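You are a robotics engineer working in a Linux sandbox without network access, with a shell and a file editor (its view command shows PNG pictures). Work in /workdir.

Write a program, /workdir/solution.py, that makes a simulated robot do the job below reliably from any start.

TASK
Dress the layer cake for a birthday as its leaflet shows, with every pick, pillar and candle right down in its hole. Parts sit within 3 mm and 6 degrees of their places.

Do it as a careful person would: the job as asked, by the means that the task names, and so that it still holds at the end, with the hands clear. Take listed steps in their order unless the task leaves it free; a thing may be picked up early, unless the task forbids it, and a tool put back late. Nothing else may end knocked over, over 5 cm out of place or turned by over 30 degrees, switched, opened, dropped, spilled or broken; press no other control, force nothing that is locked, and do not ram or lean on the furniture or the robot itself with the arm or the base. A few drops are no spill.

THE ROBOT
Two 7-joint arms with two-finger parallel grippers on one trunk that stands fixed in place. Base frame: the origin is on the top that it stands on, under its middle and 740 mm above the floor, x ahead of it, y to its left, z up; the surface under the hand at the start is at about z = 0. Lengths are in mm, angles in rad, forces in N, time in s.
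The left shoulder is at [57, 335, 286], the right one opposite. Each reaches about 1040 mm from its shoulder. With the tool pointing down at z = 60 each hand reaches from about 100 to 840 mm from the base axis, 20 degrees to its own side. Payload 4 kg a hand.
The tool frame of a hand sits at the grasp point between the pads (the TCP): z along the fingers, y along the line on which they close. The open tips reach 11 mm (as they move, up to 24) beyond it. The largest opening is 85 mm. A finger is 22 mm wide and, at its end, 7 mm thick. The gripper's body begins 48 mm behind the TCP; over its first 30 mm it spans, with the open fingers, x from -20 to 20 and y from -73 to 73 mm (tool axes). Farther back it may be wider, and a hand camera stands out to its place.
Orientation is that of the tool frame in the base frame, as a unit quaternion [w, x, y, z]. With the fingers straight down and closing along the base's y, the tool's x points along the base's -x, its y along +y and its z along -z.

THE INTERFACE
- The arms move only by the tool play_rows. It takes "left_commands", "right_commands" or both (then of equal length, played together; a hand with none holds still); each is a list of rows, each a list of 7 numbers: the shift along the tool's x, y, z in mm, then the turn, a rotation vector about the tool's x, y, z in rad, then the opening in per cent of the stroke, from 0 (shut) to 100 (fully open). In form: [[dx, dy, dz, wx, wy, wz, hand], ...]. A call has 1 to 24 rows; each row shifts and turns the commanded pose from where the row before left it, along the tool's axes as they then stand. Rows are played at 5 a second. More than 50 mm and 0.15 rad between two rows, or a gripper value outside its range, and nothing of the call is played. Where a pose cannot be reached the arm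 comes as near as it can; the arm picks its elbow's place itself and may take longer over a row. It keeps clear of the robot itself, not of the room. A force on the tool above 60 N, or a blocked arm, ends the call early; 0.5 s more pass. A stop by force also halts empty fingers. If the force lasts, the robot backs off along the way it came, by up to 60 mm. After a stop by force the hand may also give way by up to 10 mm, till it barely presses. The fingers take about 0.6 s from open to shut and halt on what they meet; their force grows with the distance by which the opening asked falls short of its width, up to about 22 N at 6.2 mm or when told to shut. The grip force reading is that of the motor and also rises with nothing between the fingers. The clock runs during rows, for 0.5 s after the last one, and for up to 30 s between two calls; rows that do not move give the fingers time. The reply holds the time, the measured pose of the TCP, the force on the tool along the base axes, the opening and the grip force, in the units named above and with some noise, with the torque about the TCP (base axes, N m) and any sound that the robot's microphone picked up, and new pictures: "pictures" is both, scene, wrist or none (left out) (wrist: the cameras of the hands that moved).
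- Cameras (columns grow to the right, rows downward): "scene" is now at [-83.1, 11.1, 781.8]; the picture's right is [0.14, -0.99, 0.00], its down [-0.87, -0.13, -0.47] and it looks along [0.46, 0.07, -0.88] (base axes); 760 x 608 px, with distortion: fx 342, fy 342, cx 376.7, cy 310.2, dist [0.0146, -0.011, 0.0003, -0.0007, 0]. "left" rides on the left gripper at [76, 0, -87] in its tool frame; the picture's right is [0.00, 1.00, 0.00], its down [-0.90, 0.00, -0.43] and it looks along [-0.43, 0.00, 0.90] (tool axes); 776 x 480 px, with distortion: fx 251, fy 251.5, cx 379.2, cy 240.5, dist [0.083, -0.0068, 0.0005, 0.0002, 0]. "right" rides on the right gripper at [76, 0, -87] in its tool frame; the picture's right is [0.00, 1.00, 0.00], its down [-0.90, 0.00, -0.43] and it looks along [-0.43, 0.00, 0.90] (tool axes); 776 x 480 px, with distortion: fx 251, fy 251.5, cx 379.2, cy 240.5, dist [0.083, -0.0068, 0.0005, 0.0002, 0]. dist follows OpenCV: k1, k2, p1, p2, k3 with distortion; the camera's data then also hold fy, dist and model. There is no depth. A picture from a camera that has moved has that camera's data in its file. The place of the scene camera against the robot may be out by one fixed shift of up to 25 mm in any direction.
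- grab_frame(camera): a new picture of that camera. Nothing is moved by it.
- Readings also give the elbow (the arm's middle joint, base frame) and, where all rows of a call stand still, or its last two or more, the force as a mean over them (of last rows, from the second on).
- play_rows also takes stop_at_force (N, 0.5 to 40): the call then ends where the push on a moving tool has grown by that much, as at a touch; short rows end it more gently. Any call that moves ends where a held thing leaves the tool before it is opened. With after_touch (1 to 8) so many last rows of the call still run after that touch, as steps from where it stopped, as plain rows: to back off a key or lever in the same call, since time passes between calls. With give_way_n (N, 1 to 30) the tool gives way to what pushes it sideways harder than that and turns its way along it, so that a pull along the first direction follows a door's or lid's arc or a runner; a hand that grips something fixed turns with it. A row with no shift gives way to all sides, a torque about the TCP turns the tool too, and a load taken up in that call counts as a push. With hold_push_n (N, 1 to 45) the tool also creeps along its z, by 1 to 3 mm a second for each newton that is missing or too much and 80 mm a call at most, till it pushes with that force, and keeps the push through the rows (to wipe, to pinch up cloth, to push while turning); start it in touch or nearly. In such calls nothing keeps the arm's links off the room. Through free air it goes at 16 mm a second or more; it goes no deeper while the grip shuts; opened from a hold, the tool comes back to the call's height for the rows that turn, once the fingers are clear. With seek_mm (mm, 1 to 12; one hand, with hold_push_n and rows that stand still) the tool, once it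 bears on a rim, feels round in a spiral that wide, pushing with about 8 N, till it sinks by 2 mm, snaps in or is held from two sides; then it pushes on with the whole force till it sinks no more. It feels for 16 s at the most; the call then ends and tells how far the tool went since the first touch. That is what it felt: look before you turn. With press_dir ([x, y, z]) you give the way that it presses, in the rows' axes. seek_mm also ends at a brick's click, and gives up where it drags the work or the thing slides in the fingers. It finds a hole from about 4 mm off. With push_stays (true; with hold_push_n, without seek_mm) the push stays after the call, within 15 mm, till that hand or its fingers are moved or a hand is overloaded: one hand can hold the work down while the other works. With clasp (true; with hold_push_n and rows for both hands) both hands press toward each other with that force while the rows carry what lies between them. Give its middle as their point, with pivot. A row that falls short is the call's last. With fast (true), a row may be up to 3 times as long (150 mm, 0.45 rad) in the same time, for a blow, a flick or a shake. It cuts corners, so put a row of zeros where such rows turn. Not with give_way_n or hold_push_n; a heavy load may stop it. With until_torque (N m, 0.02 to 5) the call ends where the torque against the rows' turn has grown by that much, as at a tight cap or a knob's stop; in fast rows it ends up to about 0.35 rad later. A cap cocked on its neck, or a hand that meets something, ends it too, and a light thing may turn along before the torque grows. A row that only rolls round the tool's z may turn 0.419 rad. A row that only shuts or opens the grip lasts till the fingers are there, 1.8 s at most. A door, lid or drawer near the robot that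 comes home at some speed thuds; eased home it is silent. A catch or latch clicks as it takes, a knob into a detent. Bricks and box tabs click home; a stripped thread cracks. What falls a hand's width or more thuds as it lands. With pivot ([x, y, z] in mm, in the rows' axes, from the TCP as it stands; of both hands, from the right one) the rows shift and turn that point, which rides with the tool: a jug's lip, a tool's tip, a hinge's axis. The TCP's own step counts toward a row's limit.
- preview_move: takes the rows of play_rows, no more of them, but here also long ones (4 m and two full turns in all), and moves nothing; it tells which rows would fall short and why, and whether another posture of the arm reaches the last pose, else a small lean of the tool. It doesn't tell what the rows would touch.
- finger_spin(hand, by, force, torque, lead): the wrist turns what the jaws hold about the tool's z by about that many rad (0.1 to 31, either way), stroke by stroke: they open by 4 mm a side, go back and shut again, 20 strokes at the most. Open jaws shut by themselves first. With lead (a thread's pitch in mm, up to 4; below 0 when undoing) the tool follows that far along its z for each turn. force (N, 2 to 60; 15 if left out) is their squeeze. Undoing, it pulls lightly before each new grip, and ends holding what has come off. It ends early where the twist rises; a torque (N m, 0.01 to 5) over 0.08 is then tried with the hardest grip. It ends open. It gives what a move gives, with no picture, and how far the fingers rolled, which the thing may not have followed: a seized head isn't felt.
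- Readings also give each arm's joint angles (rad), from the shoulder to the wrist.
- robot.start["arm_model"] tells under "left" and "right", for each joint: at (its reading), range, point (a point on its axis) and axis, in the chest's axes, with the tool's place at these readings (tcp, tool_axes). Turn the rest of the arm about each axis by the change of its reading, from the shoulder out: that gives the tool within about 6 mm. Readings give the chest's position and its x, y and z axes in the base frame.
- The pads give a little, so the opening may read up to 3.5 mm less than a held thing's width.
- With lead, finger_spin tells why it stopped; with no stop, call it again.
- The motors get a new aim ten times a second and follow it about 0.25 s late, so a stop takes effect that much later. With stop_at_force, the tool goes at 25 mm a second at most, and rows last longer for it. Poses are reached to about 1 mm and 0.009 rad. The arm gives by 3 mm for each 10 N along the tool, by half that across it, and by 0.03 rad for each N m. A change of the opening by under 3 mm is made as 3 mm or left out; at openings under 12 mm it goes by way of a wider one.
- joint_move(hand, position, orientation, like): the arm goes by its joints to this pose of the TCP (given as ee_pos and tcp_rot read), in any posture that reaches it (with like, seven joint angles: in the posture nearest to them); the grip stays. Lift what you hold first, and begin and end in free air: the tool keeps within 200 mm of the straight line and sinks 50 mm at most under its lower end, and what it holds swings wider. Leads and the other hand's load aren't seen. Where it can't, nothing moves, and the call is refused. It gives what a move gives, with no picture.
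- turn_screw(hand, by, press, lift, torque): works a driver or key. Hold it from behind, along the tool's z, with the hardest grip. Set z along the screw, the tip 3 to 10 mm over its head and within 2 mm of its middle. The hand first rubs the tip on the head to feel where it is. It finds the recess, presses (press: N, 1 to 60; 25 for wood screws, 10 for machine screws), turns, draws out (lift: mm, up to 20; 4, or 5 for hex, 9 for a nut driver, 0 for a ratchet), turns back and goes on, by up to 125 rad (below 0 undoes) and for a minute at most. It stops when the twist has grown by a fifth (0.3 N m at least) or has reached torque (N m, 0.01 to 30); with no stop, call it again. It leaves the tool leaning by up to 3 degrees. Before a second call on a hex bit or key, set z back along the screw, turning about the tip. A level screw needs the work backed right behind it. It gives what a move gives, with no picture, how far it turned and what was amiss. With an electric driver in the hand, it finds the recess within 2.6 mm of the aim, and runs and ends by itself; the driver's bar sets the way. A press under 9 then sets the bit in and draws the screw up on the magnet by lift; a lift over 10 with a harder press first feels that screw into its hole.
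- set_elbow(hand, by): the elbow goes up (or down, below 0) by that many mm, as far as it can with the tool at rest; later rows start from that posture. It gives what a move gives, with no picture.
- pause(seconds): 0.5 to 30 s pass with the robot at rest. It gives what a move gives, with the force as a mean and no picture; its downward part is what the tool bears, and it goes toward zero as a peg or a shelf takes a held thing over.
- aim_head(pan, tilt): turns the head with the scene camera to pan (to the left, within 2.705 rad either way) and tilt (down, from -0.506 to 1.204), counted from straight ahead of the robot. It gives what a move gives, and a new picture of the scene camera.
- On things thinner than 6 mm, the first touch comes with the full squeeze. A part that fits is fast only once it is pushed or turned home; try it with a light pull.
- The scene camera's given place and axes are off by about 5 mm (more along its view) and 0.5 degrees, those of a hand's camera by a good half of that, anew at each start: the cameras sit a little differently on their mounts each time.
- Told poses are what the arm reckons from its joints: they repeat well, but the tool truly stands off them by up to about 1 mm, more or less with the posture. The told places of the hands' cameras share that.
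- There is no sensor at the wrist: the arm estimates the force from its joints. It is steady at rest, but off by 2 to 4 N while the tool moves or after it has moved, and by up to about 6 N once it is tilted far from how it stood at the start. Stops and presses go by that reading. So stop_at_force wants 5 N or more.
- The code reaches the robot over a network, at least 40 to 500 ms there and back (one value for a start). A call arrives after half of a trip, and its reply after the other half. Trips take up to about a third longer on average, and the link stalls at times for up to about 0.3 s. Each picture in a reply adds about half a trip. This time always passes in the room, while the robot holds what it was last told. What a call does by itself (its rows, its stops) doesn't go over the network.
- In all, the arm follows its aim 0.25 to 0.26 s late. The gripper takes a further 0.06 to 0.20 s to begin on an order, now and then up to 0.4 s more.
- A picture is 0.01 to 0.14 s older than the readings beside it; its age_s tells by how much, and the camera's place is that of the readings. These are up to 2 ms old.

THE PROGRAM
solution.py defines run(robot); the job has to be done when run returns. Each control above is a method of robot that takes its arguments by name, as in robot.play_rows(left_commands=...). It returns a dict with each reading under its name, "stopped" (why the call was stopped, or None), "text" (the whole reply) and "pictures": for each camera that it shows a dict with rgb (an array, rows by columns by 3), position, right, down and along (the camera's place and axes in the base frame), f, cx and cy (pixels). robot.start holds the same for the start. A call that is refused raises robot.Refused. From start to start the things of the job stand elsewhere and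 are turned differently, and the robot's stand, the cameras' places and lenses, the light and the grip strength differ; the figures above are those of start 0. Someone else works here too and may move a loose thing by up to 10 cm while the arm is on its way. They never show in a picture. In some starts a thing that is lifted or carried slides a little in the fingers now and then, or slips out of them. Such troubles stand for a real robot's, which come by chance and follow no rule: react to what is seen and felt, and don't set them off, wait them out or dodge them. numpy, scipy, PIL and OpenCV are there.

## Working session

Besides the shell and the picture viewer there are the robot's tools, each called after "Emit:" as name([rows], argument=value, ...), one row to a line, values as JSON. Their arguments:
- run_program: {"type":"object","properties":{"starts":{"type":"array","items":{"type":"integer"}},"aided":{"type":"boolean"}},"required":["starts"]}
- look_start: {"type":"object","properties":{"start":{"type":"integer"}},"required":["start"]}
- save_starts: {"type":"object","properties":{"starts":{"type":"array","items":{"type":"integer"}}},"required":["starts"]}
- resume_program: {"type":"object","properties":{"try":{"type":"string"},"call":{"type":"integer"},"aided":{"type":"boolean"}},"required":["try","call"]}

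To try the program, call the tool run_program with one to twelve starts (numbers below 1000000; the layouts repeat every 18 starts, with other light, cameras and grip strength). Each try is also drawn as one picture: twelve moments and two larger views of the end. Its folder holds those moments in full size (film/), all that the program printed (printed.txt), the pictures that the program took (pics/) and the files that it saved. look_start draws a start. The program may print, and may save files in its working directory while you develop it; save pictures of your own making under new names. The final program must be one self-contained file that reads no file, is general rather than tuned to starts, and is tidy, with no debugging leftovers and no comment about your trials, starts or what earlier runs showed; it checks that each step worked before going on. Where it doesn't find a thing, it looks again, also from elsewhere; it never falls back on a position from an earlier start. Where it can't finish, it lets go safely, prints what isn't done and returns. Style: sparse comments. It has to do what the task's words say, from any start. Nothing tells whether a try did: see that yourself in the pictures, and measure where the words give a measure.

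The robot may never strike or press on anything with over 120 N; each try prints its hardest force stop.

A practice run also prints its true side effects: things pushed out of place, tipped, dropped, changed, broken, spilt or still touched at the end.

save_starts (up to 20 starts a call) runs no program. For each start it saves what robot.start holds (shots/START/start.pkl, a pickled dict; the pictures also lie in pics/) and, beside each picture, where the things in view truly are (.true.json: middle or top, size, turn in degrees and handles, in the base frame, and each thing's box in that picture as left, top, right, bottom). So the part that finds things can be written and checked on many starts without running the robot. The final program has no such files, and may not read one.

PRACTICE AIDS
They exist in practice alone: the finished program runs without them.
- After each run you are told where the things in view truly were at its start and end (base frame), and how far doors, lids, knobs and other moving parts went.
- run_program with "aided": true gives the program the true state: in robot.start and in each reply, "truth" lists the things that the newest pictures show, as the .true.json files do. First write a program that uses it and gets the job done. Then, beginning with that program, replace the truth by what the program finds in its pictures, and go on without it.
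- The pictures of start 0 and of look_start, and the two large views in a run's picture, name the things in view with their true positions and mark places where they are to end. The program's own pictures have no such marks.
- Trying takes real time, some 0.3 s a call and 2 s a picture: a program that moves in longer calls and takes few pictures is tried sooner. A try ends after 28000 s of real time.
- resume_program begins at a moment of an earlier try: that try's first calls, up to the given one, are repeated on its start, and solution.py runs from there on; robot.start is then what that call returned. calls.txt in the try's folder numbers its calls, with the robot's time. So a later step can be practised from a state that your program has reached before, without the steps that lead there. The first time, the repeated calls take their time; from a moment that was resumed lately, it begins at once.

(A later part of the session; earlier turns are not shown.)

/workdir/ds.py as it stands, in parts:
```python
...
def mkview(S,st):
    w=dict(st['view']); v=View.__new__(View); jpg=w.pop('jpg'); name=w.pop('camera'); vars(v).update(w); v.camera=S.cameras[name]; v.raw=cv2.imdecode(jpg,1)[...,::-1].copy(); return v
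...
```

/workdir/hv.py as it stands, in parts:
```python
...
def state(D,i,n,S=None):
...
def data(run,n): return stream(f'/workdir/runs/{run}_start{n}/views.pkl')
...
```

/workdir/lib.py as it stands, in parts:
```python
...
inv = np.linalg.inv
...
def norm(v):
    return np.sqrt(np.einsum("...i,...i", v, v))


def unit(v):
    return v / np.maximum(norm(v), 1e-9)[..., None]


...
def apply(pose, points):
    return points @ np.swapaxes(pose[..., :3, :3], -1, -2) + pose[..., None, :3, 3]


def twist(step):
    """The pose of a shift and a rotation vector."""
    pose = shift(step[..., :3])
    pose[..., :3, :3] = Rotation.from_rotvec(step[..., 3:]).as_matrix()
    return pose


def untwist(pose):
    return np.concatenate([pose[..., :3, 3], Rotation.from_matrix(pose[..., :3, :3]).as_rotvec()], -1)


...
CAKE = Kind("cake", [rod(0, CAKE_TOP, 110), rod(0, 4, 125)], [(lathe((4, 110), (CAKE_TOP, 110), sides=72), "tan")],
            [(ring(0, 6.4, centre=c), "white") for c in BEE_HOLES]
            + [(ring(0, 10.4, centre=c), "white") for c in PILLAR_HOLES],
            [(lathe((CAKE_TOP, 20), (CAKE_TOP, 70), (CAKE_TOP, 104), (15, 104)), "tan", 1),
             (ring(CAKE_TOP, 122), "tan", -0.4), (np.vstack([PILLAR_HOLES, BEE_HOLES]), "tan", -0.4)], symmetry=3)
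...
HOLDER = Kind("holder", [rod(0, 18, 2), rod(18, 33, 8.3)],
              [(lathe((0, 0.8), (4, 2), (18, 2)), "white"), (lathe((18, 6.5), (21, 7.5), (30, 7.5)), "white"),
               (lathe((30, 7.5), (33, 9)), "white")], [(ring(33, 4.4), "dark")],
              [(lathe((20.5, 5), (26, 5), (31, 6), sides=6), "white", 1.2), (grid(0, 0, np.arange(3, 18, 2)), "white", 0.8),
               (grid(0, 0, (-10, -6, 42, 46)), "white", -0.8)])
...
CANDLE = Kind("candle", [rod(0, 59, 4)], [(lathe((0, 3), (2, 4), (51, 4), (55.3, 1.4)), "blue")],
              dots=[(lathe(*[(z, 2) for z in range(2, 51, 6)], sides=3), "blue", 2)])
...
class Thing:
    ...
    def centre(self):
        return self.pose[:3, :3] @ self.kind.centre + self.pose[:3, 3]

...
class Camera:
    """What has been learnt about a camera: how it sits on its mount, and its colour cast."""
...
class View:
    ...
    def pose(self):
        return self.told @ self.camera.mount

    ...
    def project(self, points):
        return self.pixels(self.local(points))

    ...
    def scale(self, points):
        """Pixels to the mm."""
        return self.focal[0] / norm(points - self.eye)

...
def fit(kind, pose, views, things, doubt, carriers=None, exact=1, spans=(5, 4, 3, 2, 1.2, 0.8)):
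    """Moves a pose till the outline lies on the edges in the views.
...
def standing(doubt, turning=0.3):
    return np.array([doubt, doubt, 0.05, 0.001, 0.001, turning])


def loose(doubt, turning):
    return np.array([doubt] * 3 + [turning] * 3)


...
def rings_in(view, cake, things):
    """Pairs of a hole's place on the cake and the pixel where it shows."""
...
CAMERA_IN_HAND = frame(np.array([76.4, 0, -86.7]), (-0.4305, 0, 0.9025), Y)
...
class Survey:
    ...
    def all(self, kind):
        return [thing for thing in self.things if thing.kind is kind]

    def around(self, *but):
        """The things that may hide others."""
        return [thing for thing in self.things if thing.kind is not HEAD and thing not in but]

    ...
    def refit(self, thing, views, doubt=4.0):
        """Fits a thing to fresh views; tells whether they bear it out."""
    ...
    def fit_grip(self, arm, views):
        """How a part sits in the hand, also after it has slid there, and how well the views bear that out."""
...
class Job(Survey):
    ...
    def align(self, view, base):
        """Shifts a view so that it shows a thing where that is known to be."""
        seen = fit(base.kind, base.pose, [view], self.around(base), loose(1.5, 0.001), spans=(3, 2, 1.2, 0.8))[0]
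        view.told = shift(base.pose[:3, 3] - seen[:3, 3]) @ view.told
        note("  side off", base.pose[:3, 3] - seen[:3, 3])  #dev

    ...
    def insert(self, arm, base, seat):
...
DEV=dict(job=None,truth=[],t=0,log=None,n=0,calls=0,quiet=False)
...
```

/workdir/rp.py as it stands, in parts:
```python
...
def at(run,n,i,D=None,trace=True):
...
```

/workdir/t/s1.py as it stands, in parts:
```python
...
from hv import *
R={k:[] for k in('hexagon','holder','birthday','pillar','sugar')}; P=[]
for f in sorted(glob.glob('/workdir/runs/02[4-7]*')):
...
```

View /workdir/v/a.png

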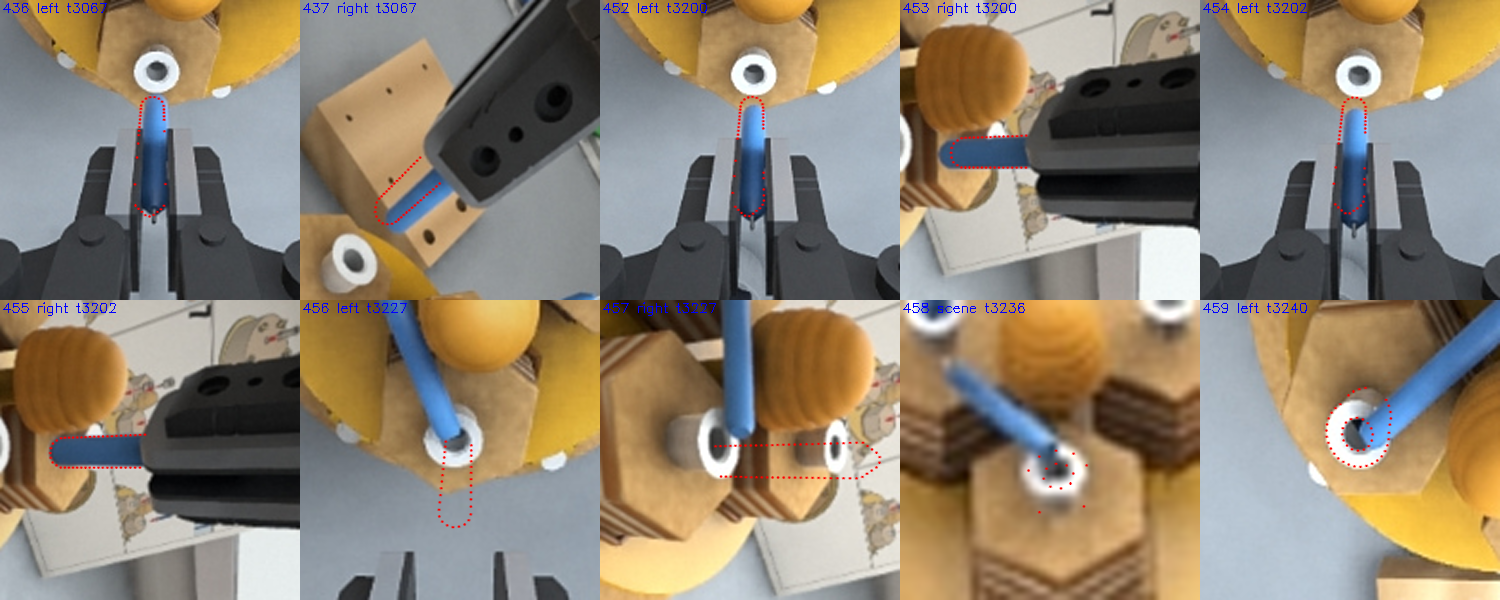

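```bash
cd /workdir && awk '$1<305' runs/028_start128/log.txt | grep -v -E 'cand|anew|settle' | cut -c1-170 | head -60; cat rp.py | head -40; cat ds.py | head -30
```

```text
  57  27  15   cake 0.52 0.52 [ 0.5  0.2 -0. ] -0.2 
  57  27  15   table [ -68.2 -598.2    0. ] [443.4 608.5   0. ]
  57  27  15   explore [ 436. -333.    9.] ['bee', 'pillar', 'holder']
  68  30  17   cake 0.51 0.51 [ 0.7  0.2 -0. ] -0.2 
  68  30  17   explore [169. 141.   8.] ['bee', 'pillar']
  77  33  19   cake 0.49 0.49 [ 1.6  0.5 -0. ] 0.1 
  77  33  19   explore [280. 156.   9.] ['bee', 'pillar']
  84  36  21   cake 0.52 0.52 [ 0.6  0.1 -0. ] -0.1 
  84  36  21   explore [280. 153.   9.] ['bee', 'pillar']
  96  40  23   cake 0.50 0.50 [ 1.9  0.4 -0. ] -0.2 
  96  40  23   explore [433. 324.   9.] ['bee', 'pillar']
 102  43  25   cake 0.51 0.51 [ 0.8  0.1 -0. ] -0.2 
 102  43  25 SURVEYED missing [] cpu 26
 102  43  25 scene [ 1.3  3.  11.2 -1.3 -0.2 -3.1]
 102  43  25 left [  0.6   1.5   2.7  -1.1   8.9 -12.1]
 102  43  25 right [ 0.9  1.1 -2.4 -1.1 -0.1  4.2]
 105  45  26   cake 0.50 0.50 [ 0.7  0.1 -0. ] -0.2 
 105  45  26 == bee at [209.3 260.6   8. ] yaw -122 tilt 90
 110  48  27   refit bee match 0.83 n 51 vote 0.82 shown 0.95 d [ 0.8 -0.4 -0. ] [ 0.  -0.  -0.2]
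 110  48  27   refit rack match 0.80 n 38 vote 0.87 shown 0.45 d [ 3.2  3.8 -0. ] [ 0.   0.  -0.4]
 122  51  27   push bee right [ 0.4  0.4 -0.8] [-35.4 -35.4   0. ]
 125  53  28   refit bee match 0.86 n 59 vote 0.80 shown 1.00 d [-0.9  0.1 -0. ] [ 0.   0.  -0.1]
 125  53  28   refit rack match 0.55 n 97 vote 0.81 shown 0.92 d [-0.7 -0.4 -0. ] [-0.   0.   0.2]
 137  57  28 !!  the bee can't be gripped where it is
 142  60  29   cake 0.50 0.50 [ 0.8  0.2 -0. ] -0.2 
 142  60  29   explore [169. 240.   9.] ['bee']
 147  63  31   cake 0.52 0.52 [ 0.8  0.3 -0. ] -0.1 
 147  63  31 == bee at [184.3 239.5   8. ] yaw -106 tilt 90
 152  65  32   refit bee match 0.84 n 57 vote 0.97 shown 1.00 d [-0.2 -0.4 -0. ] [-0.   0.  -0.1]
 152  65  32   refit bee match 0.75 n 53 vote 0.86 shown 1.00 d [ 0.1  0.1 -0. ] [-0.   0.   0.5]
 158  67  32   plan right hand over w 4 gap 6.0 [-0.1  0.  -1. ] [-9.7 -0.  16.9] [1.  0.  0.1]
 161  69  33   refit bee match 0.88 n 55 vote 0.93 shown 1.00 d [ 0.2  0.2 -0. ] [0.  0.  0.4]
 161  69  33   refit bee match 0.73 n 44 vote 0.88 shown 0.79 d [ 0.   0.2 -0. ] [0.  0.  0.9]
 165  71  34   refit bee match 0.79 n 70 vote 0.96 shown 1.00 d [ 0.1 -0.3 -0. ] [ 0.  -0.   0.2]
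 165  71  34   refit bee match 0.00 n 45 vote -0.94 shown 0.54 d [-0.   0.1 -0. ] [ 0.  -0.  -1.2]
 173  77  34   closed 4.0 [ 0.2 -0.   0.1] [-3.3  4.  -0.7] at [184.4 239.1   8. ] yaw -106 tilt 90
 175  79  34 STOP play_rows stopped in row 1 (right hand): the held thing left the tool; the commanded pose is now the
 175  79  34 !!  the right arm did not get there: stopped in row 1 (right hand): the held thing left the tool; the commanded pose is now the measured one
 177  80  34   GONE at [184.3 238.9 122.5] yaw -106 tilt 90
 181  82  35   cake 0.51 0.51 [ 0.8  0.2 -0. ] -0.1 
 181  82  35   explore [121. 234.   9.] ['bee']
 188  86  37   cake 0.49 0.49 [ 2.5  0.3 -0. ] -0.5 
 188  86  37   lost bee [211.4 187.1   8. ]
 188  86  37 == bee at [148.5 125.    8. ] yaw 88 tilt 90
 193  89  38   refit bee match 0.84 n 57 vote 0.96 shown 1.00 d [-0.2 -0.2 -0. ] [-0.   0.  -0.3]
 196  90  38   plan right hand over w 4 gap 10.2 [-0. -0. -1.] [ 9.8  0.  17.4] [-1. -0.  0.]
 200  92  39   refit bee match 0.83 n 41 vote 0.96 shown 1.00 d [ 0.2 -0.1 -0. ] [ 0.   0.  -0.2]
 203  94  40   refit bee match 0.79 n 38 vote 0.93 shown 0.67 d [ 0.8  0.1 -0. ] [ 0.  0. -0.]
 209  99  40   closed 4.0 [-0.6 -0.1  0.1] [ 0.   2.2 -0.2] at [149.1 124.8   8. ] yaw 87 tilt 90
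 221 104  42   grip bee match 0.60 (0.67) n 46 d [-0.3 -0.6  0.1] [ 0.9  0.1 -0.2] w 4.0
 224 106  44   grip bee match 0.69 (0.77) n 46 d [ 0.  -0.6  0.1] [-1.6 -1.2 -0. ] w 4.0
 227 108  44   taken 16.4 [-1.3 -0.4  1.2] [ 0.2 -1.6 -1.4] at [447.  198.8 180.1] yaw 141 tilt 70 TRUE [-1.  -1.8 -0.1] yaw -40.0 tilt 71
 241 114  45   refit cake match 0.62 n 290 vote 0.47 shown 0.94 d [-1.9 -3.1  0. ] [-0.   0.   0.4]
 253 119  47   refit cake match 0.80 n 307 vote 0.40 shown 0.86 d [0.3 0.3 0.1] [-0.1  0.   0. ]
 253 119  47   side off [ 0.  0. -0.]
 253 119  47   grip bee match 0.74 (0.78) n 91 d [-1.   0.1  2.1] [ 2.6 -0.4 -0. ] w 15.9
 255 121  49   refit cake match 0.83 n 294 vote 0.44 shown 0.88 d [-0.2 -0.   0. ] [-0.  0.  0.]
 255 121  49   side off [ 0.  0. -0.]
 255 121  49   grip bee match 0.72 (0.76) n 92 d [-0.2  0.1 -0.2] [2.6 0.  0. ] w 15.9
 263 129  49   tip at [449.4  57.3 107.8] yaw 122 tilt 0 TRUE [ 1.6  0.7 -0.8] yaw 122.0 tilt 1
"""replay planning from a recorded state: J=at(run,n,i)"""
import lib,fake,sys
from hv import *
def at(run,n,i,D=None,trace=True):
    D=D or data(run,n); F=fake.Fake(n%18); J=state(D,i,n,Job(F))
    for a in J.arms: F.q[a.name]=a.q.copy(); F.w[a.name]=a.width; a.aim=a.pose; a.opening=0 if a.held else a.width
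    c=J.all(NEXT_PLACE)[0].pose; fixed=[J.things[0],J.leaflet]
    J.table=Floor(0,lambda p:(distance(p+12*Z,fixed)>-6)&(norm(p)<850)&(distance(p,[Thing(WORK_PLACE,c)])<0))
    rep=F.rep; w0={a.name:a.width for a in J.arms}
    def rep2():
        o=rep()
        for a in J.arms:
            if a.held: o[a.name+'_gripper_width']=w0[a.name]
        return o
    F.rep=rep2
    for t in J.things:
        if t.kind in COUNTS and not t.placed and not (t.kind in RACK_SEATS and t.pose[2,2]>0.9): t.level=0
        t.merit=.8
    J.D=D
    return J
_ot=Arm.travel
def trace():
    def tr(s,poses,shared=False):
        try: _ot(s,poses,shared); print('  travel ok',s.name,poses[0][:3,3].round(),shared)
        except NoWay as e:
            g=s.posture_for(poses,shared); g2=s.posture_for(poses,True)
            ends=np.array([s.q]+([g] if g is not None else []))
            print('  FAIL',s.name,'from',s.pose[:3,3].round(),s.pose[:3,2],'to',poses[0][:3,3].round(),poses[0][:3,2],shared,str(e)[-12:],'post',g is not None,g2 is not None,'room',s.free_room(ends,False),s.free_room(ends,True),'other',s.other.pose[:3,3].round(),sys._getframe(2).f_code.co_name,'slack',slack(s.q).round(2)); raise
    Arm.travel=tr
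from lib import *
import pickle,json
from geo import show
np.set_printoptions(precision=2,suppress=True,linewidth=200)
class Rb:
    def __init__(s,o): s.start=o
def start_views(n):
    o=pickle.load(open(f'/workdir/shots/{n}/start.pkl','rb')); arms=[Arm(Rb(o),k,[]) for k in('left','right')]
    return [View(Camera(k),o['pictures'][k],arms) for k in('scene','left','right')]
def truth(n): return json.load(open(f'/workdir/shots/{n}/pics/000_scene.true.json'))['things']
def overlay(v,kind,pose,things=(),k=3,half=None,img=None,label=''):
    c=apply(pose,kind.centre[None])[0]; u=v.project(c).round(); half=half or int(kind.radius*v.scale(c)*1.05+8)
    k=k if img is None else img/(2*half)
    im=cv2.resize(cv2.getRectSubPix(v.raw,(2*half,2*half),tuple(map(float,u-.5))),None,fx=k,fy=k,interpolation=cv2.INTER_CUBIC)
    p,n,col=outline(kind,pose,v,things)
    for a in (v.project(apply(pose,p))-u+half+.5)*k-.5: cv2.circle(im,tuple((a*16).round().astype(int).tolist()),10,(255,0,0),-1,cv2.LINE_AA,4)
    cv2.putText(im,label,(2,11),0,.4,(0,0,255),1); return im
import lib,fake
def load(run,n,name='views.pkl'):
    d=pickle.load(open(f'/workdir/runs/{run}_start{n}/{name}','rb')); S=Survey(fake.Fake(n%18))
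    for k,c in d['cams'].items(): vars(S.cameras[k]).update(c)
    S.views=[]
    for w in d['views']:
        v=View.__new__(View); vars(v).update(w); v.camera=S.cameras[w['camera']]; S.views.append(v)
    S.things[:]=[Thing(getattr(lib,k),p) for k,p in d['things']]; S.cake=S.all(CAKE)[0]; S.leaflet=S.all(LEAFLET)[0]
    return S
def report(S,n):
    out=[]
    for t in truth(n%18)[1:]:
        c=[x for x in S.things if x.kind.name.split()[-1]==t['name'].split()[-1] and x.kind is not CAKE]
```

```bash
cd /workdir && for f in runs/02[678]*/log.txt; do echo -n "$(grep -c 'side off \[ *-\?0\. *-\?0\. *-\?0\.\]' $f)/$(grep -c 'side off' $f) "; done; echo; cat > t/c1.py <<'EOF'
"""collect ring sights of all hand views of a run -> pickle"""
import sys,glob,re,copy; sys.path.insert(0,'/workdir')
from hv import *
DEV['quiet']=True
def collect(run,n):
    D=data(run,n); out=[]; S=state(D,14,n); cams=copy.deepcopy(D[16]['cams']); cake0=state(D,16,n).cake.pose
    for i in range(3,len(D)):
        st=D[i]
        if st['view']['camera']=='scene': continue
        if any(t[0]=='PLATE' and t[2] for t in st['things']): break
        S=state(D,max(i,16),n,S)
        v=mkview(S,st)
        if v.scale(S.cake.centre)<0.7: continue
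        p=fit(CAKE,S.cake.pose,[v],S.around(S.cake),standing(4,.01))[0]
        pairs=rings_in(v,p,S.around(S.cake) if i>14 else [])
        if len(pairs)>=3:
            w=copy.copy(v); w.raw=None; w.camera=Camera(v.camera.name); w.robot=None
            for k in('colours',): w.__dict__.pop(k,None)
            out.append((i,w,*map(np.array,zip(*pairs))))
    tr=next(t for st in D if st['truth'] for t in st['truth'] if t['name']=='layer cake')
    pickle.dump(dict(sights=out,cams=cams,cake=cake0,truth=tr),open(f'/workdir/t/rings_{run}_{n}.pkl','wb'))
    print(run,n,len(out),flush=True)
for a in sys.argv[1:]:
    r,n=a.split('_'); collect(r,int(n))
EOF
(python t/c1.py 028_128 028_117 028_119 028_120 028_121 028_123 & python t/c1.py 027_114 027_115 027_116 027_118 027_130 027_131; wait)
```

```text
3/44 4/50 3/49 2/53 0/26 6/18 9/51 8/49 5/49 2/44 0/43 0/44 6/46 3/47 2/43 5/51 3/42 28/105 
027 114 52
028 128 110
027 115 53
028 117 49
027 116 32
028 119 45
027 118 30
027 130 36
028 120 43
027 131 37
028 121 53
028 123 36
```

```bash
cd /workdir && cat > t/c2.py <<'EOF'
import sys,glob,re,copy; sys.path.insert(0,'/workdir')
from hv import *
from scipy.sparse import lil_matrix
np.set_printoptions(precision=1,suppress=True,linewidth=220)
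SC=np.array([1,1,1,1e3,1e3,1e3])
def load(k): return pickle.load(open(f'/workdir/t/rings_{k}.pkl','rb'))
def thin(sights):
    out=[]
    for s in sights:
        if all(o[1].camera.name!=s[1].camera.name or norm(o[1].told[:3,3]-s[1].told[:3,3])>25 for o in out): out.append(s)
    return out
def bundle(sights,cake,ss=.6,sr=.0015,pm=(3,.005)):
    n=len(sights); doubt=np.r_[loose(*pm),loose(*pm),20,20,.3,.002,.002,.2,np.tile(loose(ss,sr),n)]
    def f(c):
        e=[]
        for j,(i,v,h,px) in enumerate(sights):
            k=0 if v.camera.name=='left' else 6
            v.camera.mount=twist(c[k:k+6])@twist(c[18+6*j:24+6*j])
            e.append((v.project(apply(cake@twist(c[12:18]),h))-px).ravel()/.25)
        return np.concatenate(e+[c/doubt])
    r=least_squares(f,np.zeros(len(doubt)),x_scale=doubt,loss='soft_l1',max_nfev=30)
    return r.x,np.sqrt(np.mean(r.fun[:-len(doubt)]**2))*.25
if __name__=='__main__':
  for k in sys.argv[1:]:
    d=load(k); s=thin(d['sights']); x,rms=bundle(s,d['cake'])
    ck=d['cake']@twist(x[12:18]); print(k,len(s),'rms %.2f'%rms,'cake-true: first',d['cake'][:2,3]-d['truth']['centre'][:2],'all',ck[:2,3]-d['truth']['centre'][:2],'slip rms',np.sqrt((x[18:].reshape(-1,6)**2).mean(0))*SC)
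    for j,c in enumerate(('left','right')): print('   ',c,untwist(d['cams'][c]['mount'])*SC,'all',x[6*j:6*j+6]*SC)
EOF
(python t/c2.py 028_128 028_117 028_119 028_120 028_121 028_123 > /tmp/a0.txt & python t/c2.py 027_114 027_115 027_116 027_118 027_130 027_131 > /tmp/a1.txt; wait); cat /tmp/a0.txt /tmp/a1.txt
```

```text
028_128 31 rms 0.05 cake-true: first [0.3 0.6] all [-0.2 -0.7] slip rms [0.7 0.7 0.5 0.5 0.6 0.7]
    left [  0.6   1.5   2.7  -1.1   8.9 -12.1] all [ 1.3  1.1  2.8 -4.4  0.4 -2.6]
    right [ 0.9  1.1 -2.4 -1.1 -0.1  4.2] all [ 0.8  1.6 -2.4 -2.6 -3.2  4.3]
028_117 33 rms 0.05 cake-true: first [0.6 0.2] all [ 0.3 -0.3] slip rms [0.2 0.2 0.2 0.2 0.3 0.4]
    left [-1.   0.1 -2.2 -2.4 -1.3  5.9] all [-1.4 -0.2 -1.8 -2.9  2.2  2.3]
    right [ 1.   1.4 -5.3 -0.2  2.9  1.6] all [ 0.9  1.6 -5.3 -0.3  2.6  0.9]
028_119 27 rms 0.05 cake-true: first [ 0.5 -1.6] all [ 0.4 -1.2] slip rms [0.4 0.3 0.2 0.3 0.4 0.4]
    left [ 0.4 -0.6  0.1  4.  -6.7  9. ] all [-0.2 -1.2 -0.8  0.1 -1.4  1.9]
    right [-1.4  0.9 -2.1 -1.6 -1.1 -0.9] all [-0.6  1.1 -1.5  0.6 -5.3  1.7]
028_120 31 rms 0.04 cake-true: first [-0.6  0.9] all [-0.6  0.7] slip rms [0.2 0.1 0.2 0.3 0.3 0.2]
    left [ 2.4 -0.   1.3 -0.6 -4.  -5.8] all [  2.7  -0.5   1.8  -3.1  -5.8 -10.3]
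    right [ 0.2 -0.3  5.9  2.5  2.2 -1.8] all [ 0.6  0.3  5.5  3.9  0.4 -2.4]
028_121 28 rms 0.04 cake-true: first [ 0.1 -0.3] all [-0.2 -0.4] slip rms [0.4 0.3 0.3 0.4 0.4 0.4]
    left [-1.3  0.7 -1.8 -0.2  0.5  0.4] all [-2.   0.5 -1.4 -1.7  0.4  0.1]
    right [-1.5 -1.1 -4.5 -0.2  0.2  2. ] all [-2.  -0.5 -4.8  1.3  3.4 -1.1]
028_123 26 rms 0.05 cake-true: first [0.3 0.2] all [0.3 0.1] slip rms [0.2 0.2 0.2 0.2 0.2 0.2]
    left [ 2.3 -0.4  0.3  0.3  3.6 -0.6] all [ 2.3 -0.8  0.9  0.5  1.9  1.7]
    right [ 1.  -0.2 -3.6  0.4 -0.9 -2.9] all [ 1.2 -0.1 -4.1  0.3 -2.4 -2.7]
027_114 29 rms 0.05 cake-true: first [ 0.1 -0.8] all [ 0.5 -1. ] slip rms [0.2 0.2 0.2 0.3 0.3 0.3]
    left [-1.2  0.6  2.4  0.9  2.   0.2] all [-1.3  0.3  2.8 -0.   2.1  1.2]
    right [-1.9  1.5 -0.9 -1.7 -6.7  6.5] all [-2.4  1.3 -0.8 -3.1 -2.8  3.3]
027_115 30 rms 0.04 cake-true: first [-0.   0.5] all [-0.3  0. ] slip rms [0.2 0.2 0.2 0.2 0.2 0.2]
    left [-0.6  1.5  2.6 -3.9 -0.5  1.4] all [-0.8  2.1  3.  -1.2  1.5 -0. ]
    right [ 1.9 -2.2  3.  -5.7 -1.1 -2.7] all [ 1.9 -2.   2.9 -5.3 -0.2 -6.3]
027_116 23 rms 0.05 cake-true: first [-0.   0.1] all [-0.2  0.1] slip rms [0.2 0.2 0.2 0.2 0.3 0.2]
    left [-4.1  0.3 -2.  -2.   2.5 -1.7] all [-3.7  0.2 -1.6  1.  -0.5  0.2]
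    right [ 2.   1.3 -1.9 -3.1 -0.1 -1.8] all [ 1.6  1.5 -2.  -2.3  2.2 -3.3]
027_118 23 rms 0.04 cake-true: first [-0.3  0.3] all [-0.2  0.3] slip rms [0.2 0.2 0.1 0.1 0.3 0.3]
    left [ 2.   0.7 -4.1 -2.3 -3.8  6.9] all [ 1.   0.5 -3.7 -2.5  2.9  0.5]
    right [ 2.8 -0.1  1.1 -3.  -5.9  5.4] all [ 2.4 -0.   0.9 -3.4 -2.3  1.5]
027_130 26 rms 0.04 cake-true: first [ 0.1 -0.6] all [-0.1 -0.4] slip rms [0.2 0.3 0.2 0.2 0.3 0.3]
    left [-2.7  1.2 -0.1  1.4 -4.4  2.1] all [-3.3  0.9  0.5  0.9 -0.9  0.2]
    right [-1.9  0.1 -3.8 -4.6  3.2  4.3] all [-2.2  0.1 -4.1 -4.6  4.4  3.4]
027_131 26 rms 0.04 cake-true: first [-0.5  0.3] all [-0.1  0.9] slip rms [0.3 0.3 0.2 0.3 0.3 0.4]
    left [-0.1  3.2  2.2 -0.3 -2.1  3.9] all [-0.6  2.4  2.3 -0.7  1.6 -1.7]
    right [ 3.5 -2.4 -1.2  0.2 -1.3  4.3] all [ 3.5 -2.3 -1.4  0.2  1.6  1.4]
```

```bash
cd /workdir && cat > t/c3.py <<'EOF'
import sys; sys.path.insert(0,'/workdir/t')
from c2 import *
import rp
k='028_128'; d=load(k); s=thin(d['sights']); xa,_=bundle(s,d['cake']); x10,_=bundle([q for q in s if q[0]<14],d['cake'])
print('10 views with slips',x10[:12]*np.tile(SC,2))
D=data('028',128)
for i in (436,438,452,454):
    tr=D[i]['truth']; c=[t for t in tr if 'birthday' in t['name'] and t['centre'][2]>220][0]; h=min([t for t in tr if 'holder' in t['name']],key=lambda t:norm(np.subtract(t['centre'],c['centre'])))
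    print(i,'true candle',c['centre'],c['tilt'],'holder',h['centre'],h['tilt'],'rel',np.subtract(c['centre'],h['centre']))
    for name,x in(('first',None),('ten',x10),('all',xa)):
        J=rp.at('028',128,i,D); arm=J.arms[0]
        if x is not None: J.cameras['left'].mount=twist(x[:6]); J.cameras['right'].mount=twist(x[6:12])
        own,side=mkview(J,D[i]),mkview(J,D[i+1]); base=min(J.all(HOLDER),key=lambda t:norm(t.centre-h['centre']))
        DEV['quiet']=True
        J.refit(base,[own],4.0); J.refit(base,[own],1.0); t0=side.told.copy(); J.align(side,base); g,m=J.fit_grip(arm,[own,side]); arm.grip=g; g,m=J.fit_grip(arm,[own,side]); p=arm.pose@g
        print('   ',name,'holder',base.centre,'side',(side.told-t0)[:3,3],'candle',apply(p,CANDLE.centre[None])[0],'tip-holder',p[:3,3]-base.centre,'m %.2f'%m,'ray own',unit(base.centre-own.eye),'side',unit(base.centre-side.eye))
EOF
python t/c3.py
```

```text
10 views with slips [ 1.   0.9  3.  -5.2  0.  -1.3  1.2  1.4 -2.3 -1.5 -3.9  5.6]
436 true candle [331.0, 9.0, 239.0] 0 holder [332.0, 9.0, 169.0] 0 rel [-1.  0. 70.]
    first holder [330.2   7.  167.9] side [0.4 0.3 0.3] candle [332.6   9.  241.6] tip-holder [ 2.7  1.5 44.2] m 0.60 ray own [-0.4 -0.1 -0.9] side [-0.   0.6 -0.8]
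    ten holder [329.7   8.1 167.9] side [0.8 0.1 0.3] candle [333.8   9.  245.1] tip-holder [ 3.7  0.6 47.7] m 0.57 ray own [-0.4 -0.1 -0.9] side [-0.   0.6 -0.8]
    all holder [329.7   7.7 167.9] side [0.8 0.2 0.3] candle [333.2   9.  242.1] tip-holder [ 3.9  0.6 44.7] m 0.56 ray own [-0.4 -0.1 -0.9] side [-0.   0.6 -0.8]
438 true candle [327.0, 8.0, 236.0] 1 holder [332.0, 9.0, 169.0] 0 rel [-5. -1. 67.]
    first holder [330.4   7.3 167.9] side [0.5 0.4 0.4] candle [328.8   8.  238.9] tip-holder [-1.5  0.8 41.4] m 0.53 ray own [-0.4 -0.1 -0.9] side [-0.   0.6 -0.8]
    ten holder [329.9   8.4 167.9] side [0.9 0.3 0.3] candle [328.6   7.5 238.6] tip-holder [ 0.  -0.2 41.2] m 0.59 ray own [-0.4 -0.1 -0.9] side [-0.   0.6 -0.8]
    all holder [329.9   8.  167.9] side [0.9 0.3 0.2] candle [329.1   7.7 237.8] tip-holder [-0.2 -0.5 40.4] m 0.53 ray own [-0.4 -0.1 -0.9] side [-0.   0.6 -0.8]
452 true candle [328.0, 9.0, 236.0] 2 holder [332.0, 10.0, 169.0] 0 rel [-4. -1. 67.]
    first holder [330.4   8.3 167.9] side [-0.4 -0.2 -0. ] candle [328.9   8.4 234.2] tip-holder [-1.6 -0.  36.8] m 0.58 ray own [-0.4 -0.1 -0.9] side [ 0.6 -0.4 -0.7]
    ten holder [329.9   9.3 167.9] side [-0.7 -1.6 -0.6] candle [326.1   7.9 235.9] tip-holder [-4.9 -1.  38.4] m 0.75 ray own [-0.4 -0.  -0.9] side [ 0.6 -0.4 -0.7]
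    all holder [330.    9.  167.9] side [-0.4 -1.7 -0.3] candle [326.    7.6 236. ] tip-holder [-5.  -0.9 38.6] m 0.75 ray own [-0.4 -0.  -0.9] side [ 0.6 -0.4 -0.7]
454 true candle [328.0, 9.0, 240.0] 2 holder [332.0, 10.0, 169.0] 0 rel [-4. -1. 71.]
    first holder [330.4   8.1 167.9] side [-0.2 -0.4  0. ] candle [329.    9.1 238. ] tip-holder [-0.4  1.2 40.5] m 0.57 ray own [-0.4 -0.  -0.9] side [ 0.6 -0.4 -0.7]
    ten holder [329.9   9.2 167.9] side [-0.8 -1.6 -0.6] candle [326.3   8.4 239.7] tip-holder [-4.1  0.3 42.3] m 0.70 ray own [-0.4 -0.  -0.9] side [ 0.6 -0.4 -0.7]
    all holder [329.9   8.8 167.9] side [-0.5 -1.7 -0.2] candle [326.4   8.1 239.9] tip-holder [-4.1  0.4 42.5] m 0.69 ray own [-0.4 -0.  -0.9] side [ 0.6 -0.4 -0.7]
```

```bash
cd /workdir && cat > t/c4.py <<'EOF'
import sys; sys.path.insert(0,'/workdir/t')
from c2 import *
np.set_printoptions(precision=2)
P=apply(inv(CAMERA_IN_HAND),np.array([[0,0,15.],[0,0,45],[0,0,90],[60,0,100]]))
def err(a,b):
    d=apply(a,P)-apply(b,P); r=unit(P); d=d-r*(d*r).sum(1)[:,None]; return np.r_[norm(d).mean(),norm(untwist(inv(a)@b)[3:])*1e3]
def bund(sights,cake,ss,sr,pm,px):
    n=len(sights); doubt=np.r_[loose(*pm),loose(*pm),20,20,.3,.002,.002,.2,np.tile(loose(ss,sr),n)]
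    def f(c):
        e=[]; T=twist(c.reshape(-1,6))
        for j,(i,v,h,p) in enumerate(sights):
            v.camera.mount=T[int(v.camera.name!='left')]@T[3+j]; e.append((v.project(apply(cake@T[2],h))-p).ravel()/px)
        return np.concatenate(e+[c/doubt])
    return least_squares(f,np.zeros(len(doubt)),x_scale=doubt,loss='soft_l1',max_nfev=30).x
opts=[(.5,.001,(3,.005),.25),(.5,.001,(3,.005),.1),(.4,.0006,(3,.005),.1),(.8,.002,(3,.004),.1)]
R={}
for k in sys.argv[1:]:
    d=load(k); s=thin(d['sights']); xa=bund(s,d['cake'],.5,.001,(3,.005),.1); A=[twist(xa[:6]),twist(xa[6:12])]; ten=[q for q in d['sights'] if q[0]<14]
    R.setdefault('first',[]).extend(err(d['cams'][c]['mount'],A[j]) for j,c in enumerate(('left','right')))
    for o in opts:
        x=bund(ten,d['cake'],*o); R.setdefault(('joint',o),[]).extend(err(twist(x[6*j:6*j+6]),A[j]) for j in (0,1))
        for j,c in enumerate(('left','right')):
            x=bund([q for q in ten if q[1].camera.name==c],d['cake'],*o); R.setdefault(('sep',o),[]).append(err(twist(x[6*j:6*j+6]),A[j]))
for k,v in R.items(): print(k,np.mean(v,0),np.max(v,0))
EOF
(python t/c4.py 028_128 028_117 028_119 028_120 028_121 028_123 > /tmp/a0.txt & python t/c4.py 027_114 027_115 027_116 027_118 027_130 027_131 > /tmp/a1.txt; wait); cat /tmp/a0.txt /tmp/a1.txt
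```

```text
first [0.4 4.7] [ 0.74 12.49]
('joint', (0.5, 0.001, (3, 0.005), 0.25)) [0.18 1.07] [0.4  2.52]
('sep', (0.5, 0.001, (3, 0.005), 0.25)) [0.22 1.3 ] [0.73 3.35]
('joint', (0.5, 0.001, (3, 0.005), 0.1)) [0.18 1.08] [0.4  2.71]
('sep', (0.5, 0.001, (3, 0.005), 0.1)) [0.22 1.18] [0.73 3.92]
('joint', (0.4, 0.0006, (3, 0.005), 0.1)) [0.19 1.06] [0.39 2.88]
('sep', (0.4, 0.0006, (3, 0.005), 0.1)) [0.26 2.14] [ 0.72 11.53]
('joint', (0.8, 0.002, (3, 0.004), 0.1)) [0.19 1.15] [0.42 2.2 ]
('sep', (0.8, 0.002, (3, 0.004), 0.1)) [0.24 1.27] [0.75 2.44]
first [0.28 4.23] [0.67 8.92]
('joint', (0.5, 0.001, (3, 0.005), 0.25)) [0.19 0.96] [0.39 1.86]
('sep', (0.5, 0.001, (3, 0.005), 0.25)) [0.22 1.14] [0.47 2.11]
('joint', (0.5, 0.001, (3, 0.005), 0.1)) [0.19 1.06] [0.38 3.02]
('sep', (0.5, 0.001, (3, 0.005), 0.1)) [0.23 1.18] [0.47 2.48]
('joint', (0.4, 0.0006, (3, 0.005), 0.1)) [0.19 1.09] [0.43 2.73]
('sep', (0.4, 0.0006, (3, 0.005), 0.1)) [0.22 1.2 ] [0.49 2.36]
('joint', (0.8, 0.002, (3, 0.004), 0.1)) [0.21 0.91] [0.39 1.56]
('sep', (0.8, 0.002, (3, 0.004), 0.1)) [0.25 1.17] [0.49 2.45]
```

```bash
cd /workdir && awk '($1>=190 && $1<=640) || ($1>=1530 && $1<=2100)' runs/028_start117/log.txt | grep -E 'explore|cand bee|==|push|!!|anew' | cut -c1-110 | awk '{ if ($4=="explore") printf "%s:(%s%s%s) ", $3,$5,$6,$7; else print "\n" $0 }' | grep -v '^$' | cut -c1-400 | head -70; python - <<'EOF'
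import json
for t in json.load(open('/workdir/shots/9/pics/000_scene.true.json'))['things']:
    if 'bee' in t['name']: print(t['name'],t['centre'],t['tilt'])
EOF
```

```text
44:([172.-465.) 46:([154.396.8.]) 
 203  89  48   anew bee [214. 318.  10.] 0.43 -> 0.57 d [-0.5 -0.8  0. ] [-0.   0.   0.1]
48:([457.123.8.]) 
 210  92  50   anew bee [477. 115.  18.] 0.61 -> 0.67 d [-0.4 -0.5 -0. ] [-0.   0.  -0.5]
50:([148.60.8.]) 
 215  95  52   anew bee [45. 95.  6.] 0.63 -> 0.71 d [-0.  0. -0.] [ 0.   0.  -0.4]
 215  95  52   cand bee 0.34 [258.  72.  10.] 0.34
52:([274.81.9.]) 
 219  98  54   cand bee 0.42 [259.  73.   7.] 0.25
54:([229.-213.) 56:([451.-432.) 
 232 104  58   anew holder [ 423. -322.    8.] 0.56 -> 0.74 d [0.  0.1 0. ] [-0.   0.  -0.3]
58:([430.360.8.]) 
 239 107  60   cand bee 0.24 [326. 298.   8.] -0.0
60:([343.300.9.]) 62:([469.-99.8.]) 64:([34.180.) 66:([-2.-171.) 68:([565.-435.) 70:([361.-186.) 72:([-44.42.8.]) 74:([25.381.) 
 317 138  76 == bee at [45.1 95.2  5.8] yaw 82 tilt 79 TRUE [-2.1 -0.2  0.2] yaw -98.0 tilt 80
 352 140  77   anew bee [214. 317.  10.] 0.57 -> 0.35 d [ 1.7 -0.2 -0. ] [ 0.   0.  -0.1]
 368 147  77   push bee right [ 0.5 -0.2 -0.8] [127.5 -34.2   0. ]
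 383 153  78 !!  the right arm did not get there: stopped in row 16 (right hand): the force on the tool change
79:([91.84.8.]) 
 398 160  81   anew bee [259.  73.   7.] 0.42 -> 0.61 d [0.1 0.1 0. ] [-0.   0.   0.1]
 398 160  81   cand bee 0.71 [75. 86.  6.] 0.19
81:([376.159.50.]) 
 407 164  83   anew bee [259.  73.   7.] 0.61 -> 0.52 d [ 0.1  0.4 -0. ] [-0.  -0.   1.1]
83:([85.-84.) 85:([196.309.8.]) 
 427 172  87   anew bee [215. 317.  10.] 0.35 -> 0.54 d [-1.3  0.8 -0. ] [-0.   0.   0.3]
 427 172  87   anew bee [259.  74.   7.] 0.52 -> 0.52 d [-0.1  0.1 -0. ] [-0.  -0.  -0.1]
87:([163.-357.) 89:([61.15.8.]) 91:([415.-174.) 93:([157.-546.) 95:([553.84.8.]) 97:([25.381.) 99:([349.300.9.]) 
 508 201 101   anew bee [214. 318.  10.] 0.54 -> 0.62 d [-0.4 -0.  -0. ] [-0.   0.   2.2]
101:([214.120.8.]) 
 513 204 103   anew bee [214. 317.  10.] 0.62 -> 0.34 d [ 1.1 -0.3 -0. ] [-0.   0.   1.4]
 513 204 103   anew bee [259.  74.   7.] 0.52 -> 0.62 d [-0.9 -1.1 -0. ] [-0.  -0.   0.3]
103:([214.-15.9.]) 105:([-53.-27.8.]) 107:([481.-444.) 109:([16.144.) 111:([214.-15.9.]) 113:([82.213.) 
 556 224 115   anew bee [258.  73.   7.] 0.62 -> 0.60 d [-0.1 -0.  -0. ] [-0. -0.  0.]
115:([145.15.8.]) 
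 570 229 117   anew bee [258.  73.   7.] 0.60 -> 0.63 d [ 0.1  0.  -0. ] [-0.  -0.   0.1]
 570 229 117 == bee at [75.2 85.9  5.8] yaw 84 tilt 79 TRUE [-1.2  0.1  0.2] yaw -96.0 tilt 79
 590 236 118   push bee right [ 0.5 -0.2 -0.8] [ 98.5 -26.4   0. ]
 592 238 119   anew bee [258.  73.   7.] 0.63 -> 0.61 d [-0.1 -0.  -0. ] [-0.  -0.  -0.1]
 604 242 119 !!  the right arm did not get there: stopped in row 12 (right hand): the force on the tool change
120:([106.72.8.]) 
 619 249 122   anew bee [215. 317.  10.] 0.34 -> 0.25 d [  1.3 -10.    0. ] [  0.  -0. -26.]
 619 249 122   anew bee [258.  73.   7.] 0.61 -> 0.62 d [-0. -0. -0.] [-0. -0.  0.]
 619 249 122   cand bee 0.74 [96. 78.  8.] -0.0
122:([217.315.9.]) 
 636 256 124   cand bee 0.4 [214. 318.  10.] 0.34
124:([376.186.50.]) 
1538 765 256 !!  the bee can't be gripped where it is
257:([376.249.50.]) 259:([337.303.9.]) 
1554 775 261   cand bee 0.28 [330. 294.   8.] -0.0
261:([343.300.9.]) 
1560 778 263   cand bee 0.28 [330. 294.   8.] -0.0
1560 778 263   cand bee 0.28 [330. 294.   8.] -0.0
263:([340.300.9.]) 
1570 782 265   cand bee 0.24 [346. 279.   8.] -0.0
265:([343.297.9.]) 267:([196.45.8.]) 
1582 789 269   cand bee 0.43 [256.   6.  75.] 1.0
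269:([148.-168.) 
1593 793 271   cand bee 0.43 [256.   6.  75.] 1.0
1593 793 271   cand bee 0.33 [257. -86.  75.] 1.0
271:([607.255.8.]) 273:([220.-390.) 275:([169.288.8.]) 277:([475.-198.) 279:([421.-456.) 281:([163.420.8.]) 283:([364.126.8.]) 285:([-17.63.8.]) 287:([373.243.50.]) 289:([16.-378.) 291:([481.414.8.]) 293:([61.15.8.]) 
1700 837 295 !!  no bee is to be seen
296:([454.366.7.]) 298:([403.111.7.]) 300:([360.-345.) 302:([328.300.9.]) 304:([268.99.7.]) 306:([340.36.85.]) 
1746 858 308   cand bee 0.43 [336.  52.  75.] 1.0
1746 858 308   cand bee 0.26 [416.   4.  75.] 1.0
308:([163.-84.7.]) 
1752 861 310   anew hive [ 249. -261.   17.] 0.49 -> 0.62 d [-0.  0.  0.] [-0.   0.   6.2]
310:([574.210.8.]) 312:([247.420.8.]) 314:([205.-510.) 316:([169.342.8.]) 
1794 877 318   cand bee 0.24 [330. 294.   8.] 0.0
318:([340.300.9.]) 
1798 880 320   cand bee 0.25 [327. 294.  14.] 0.0
sugar bee [331.0, 299.0, 9.0] 70
sugar bee [476.0, 115.0, 19.0] 135
```

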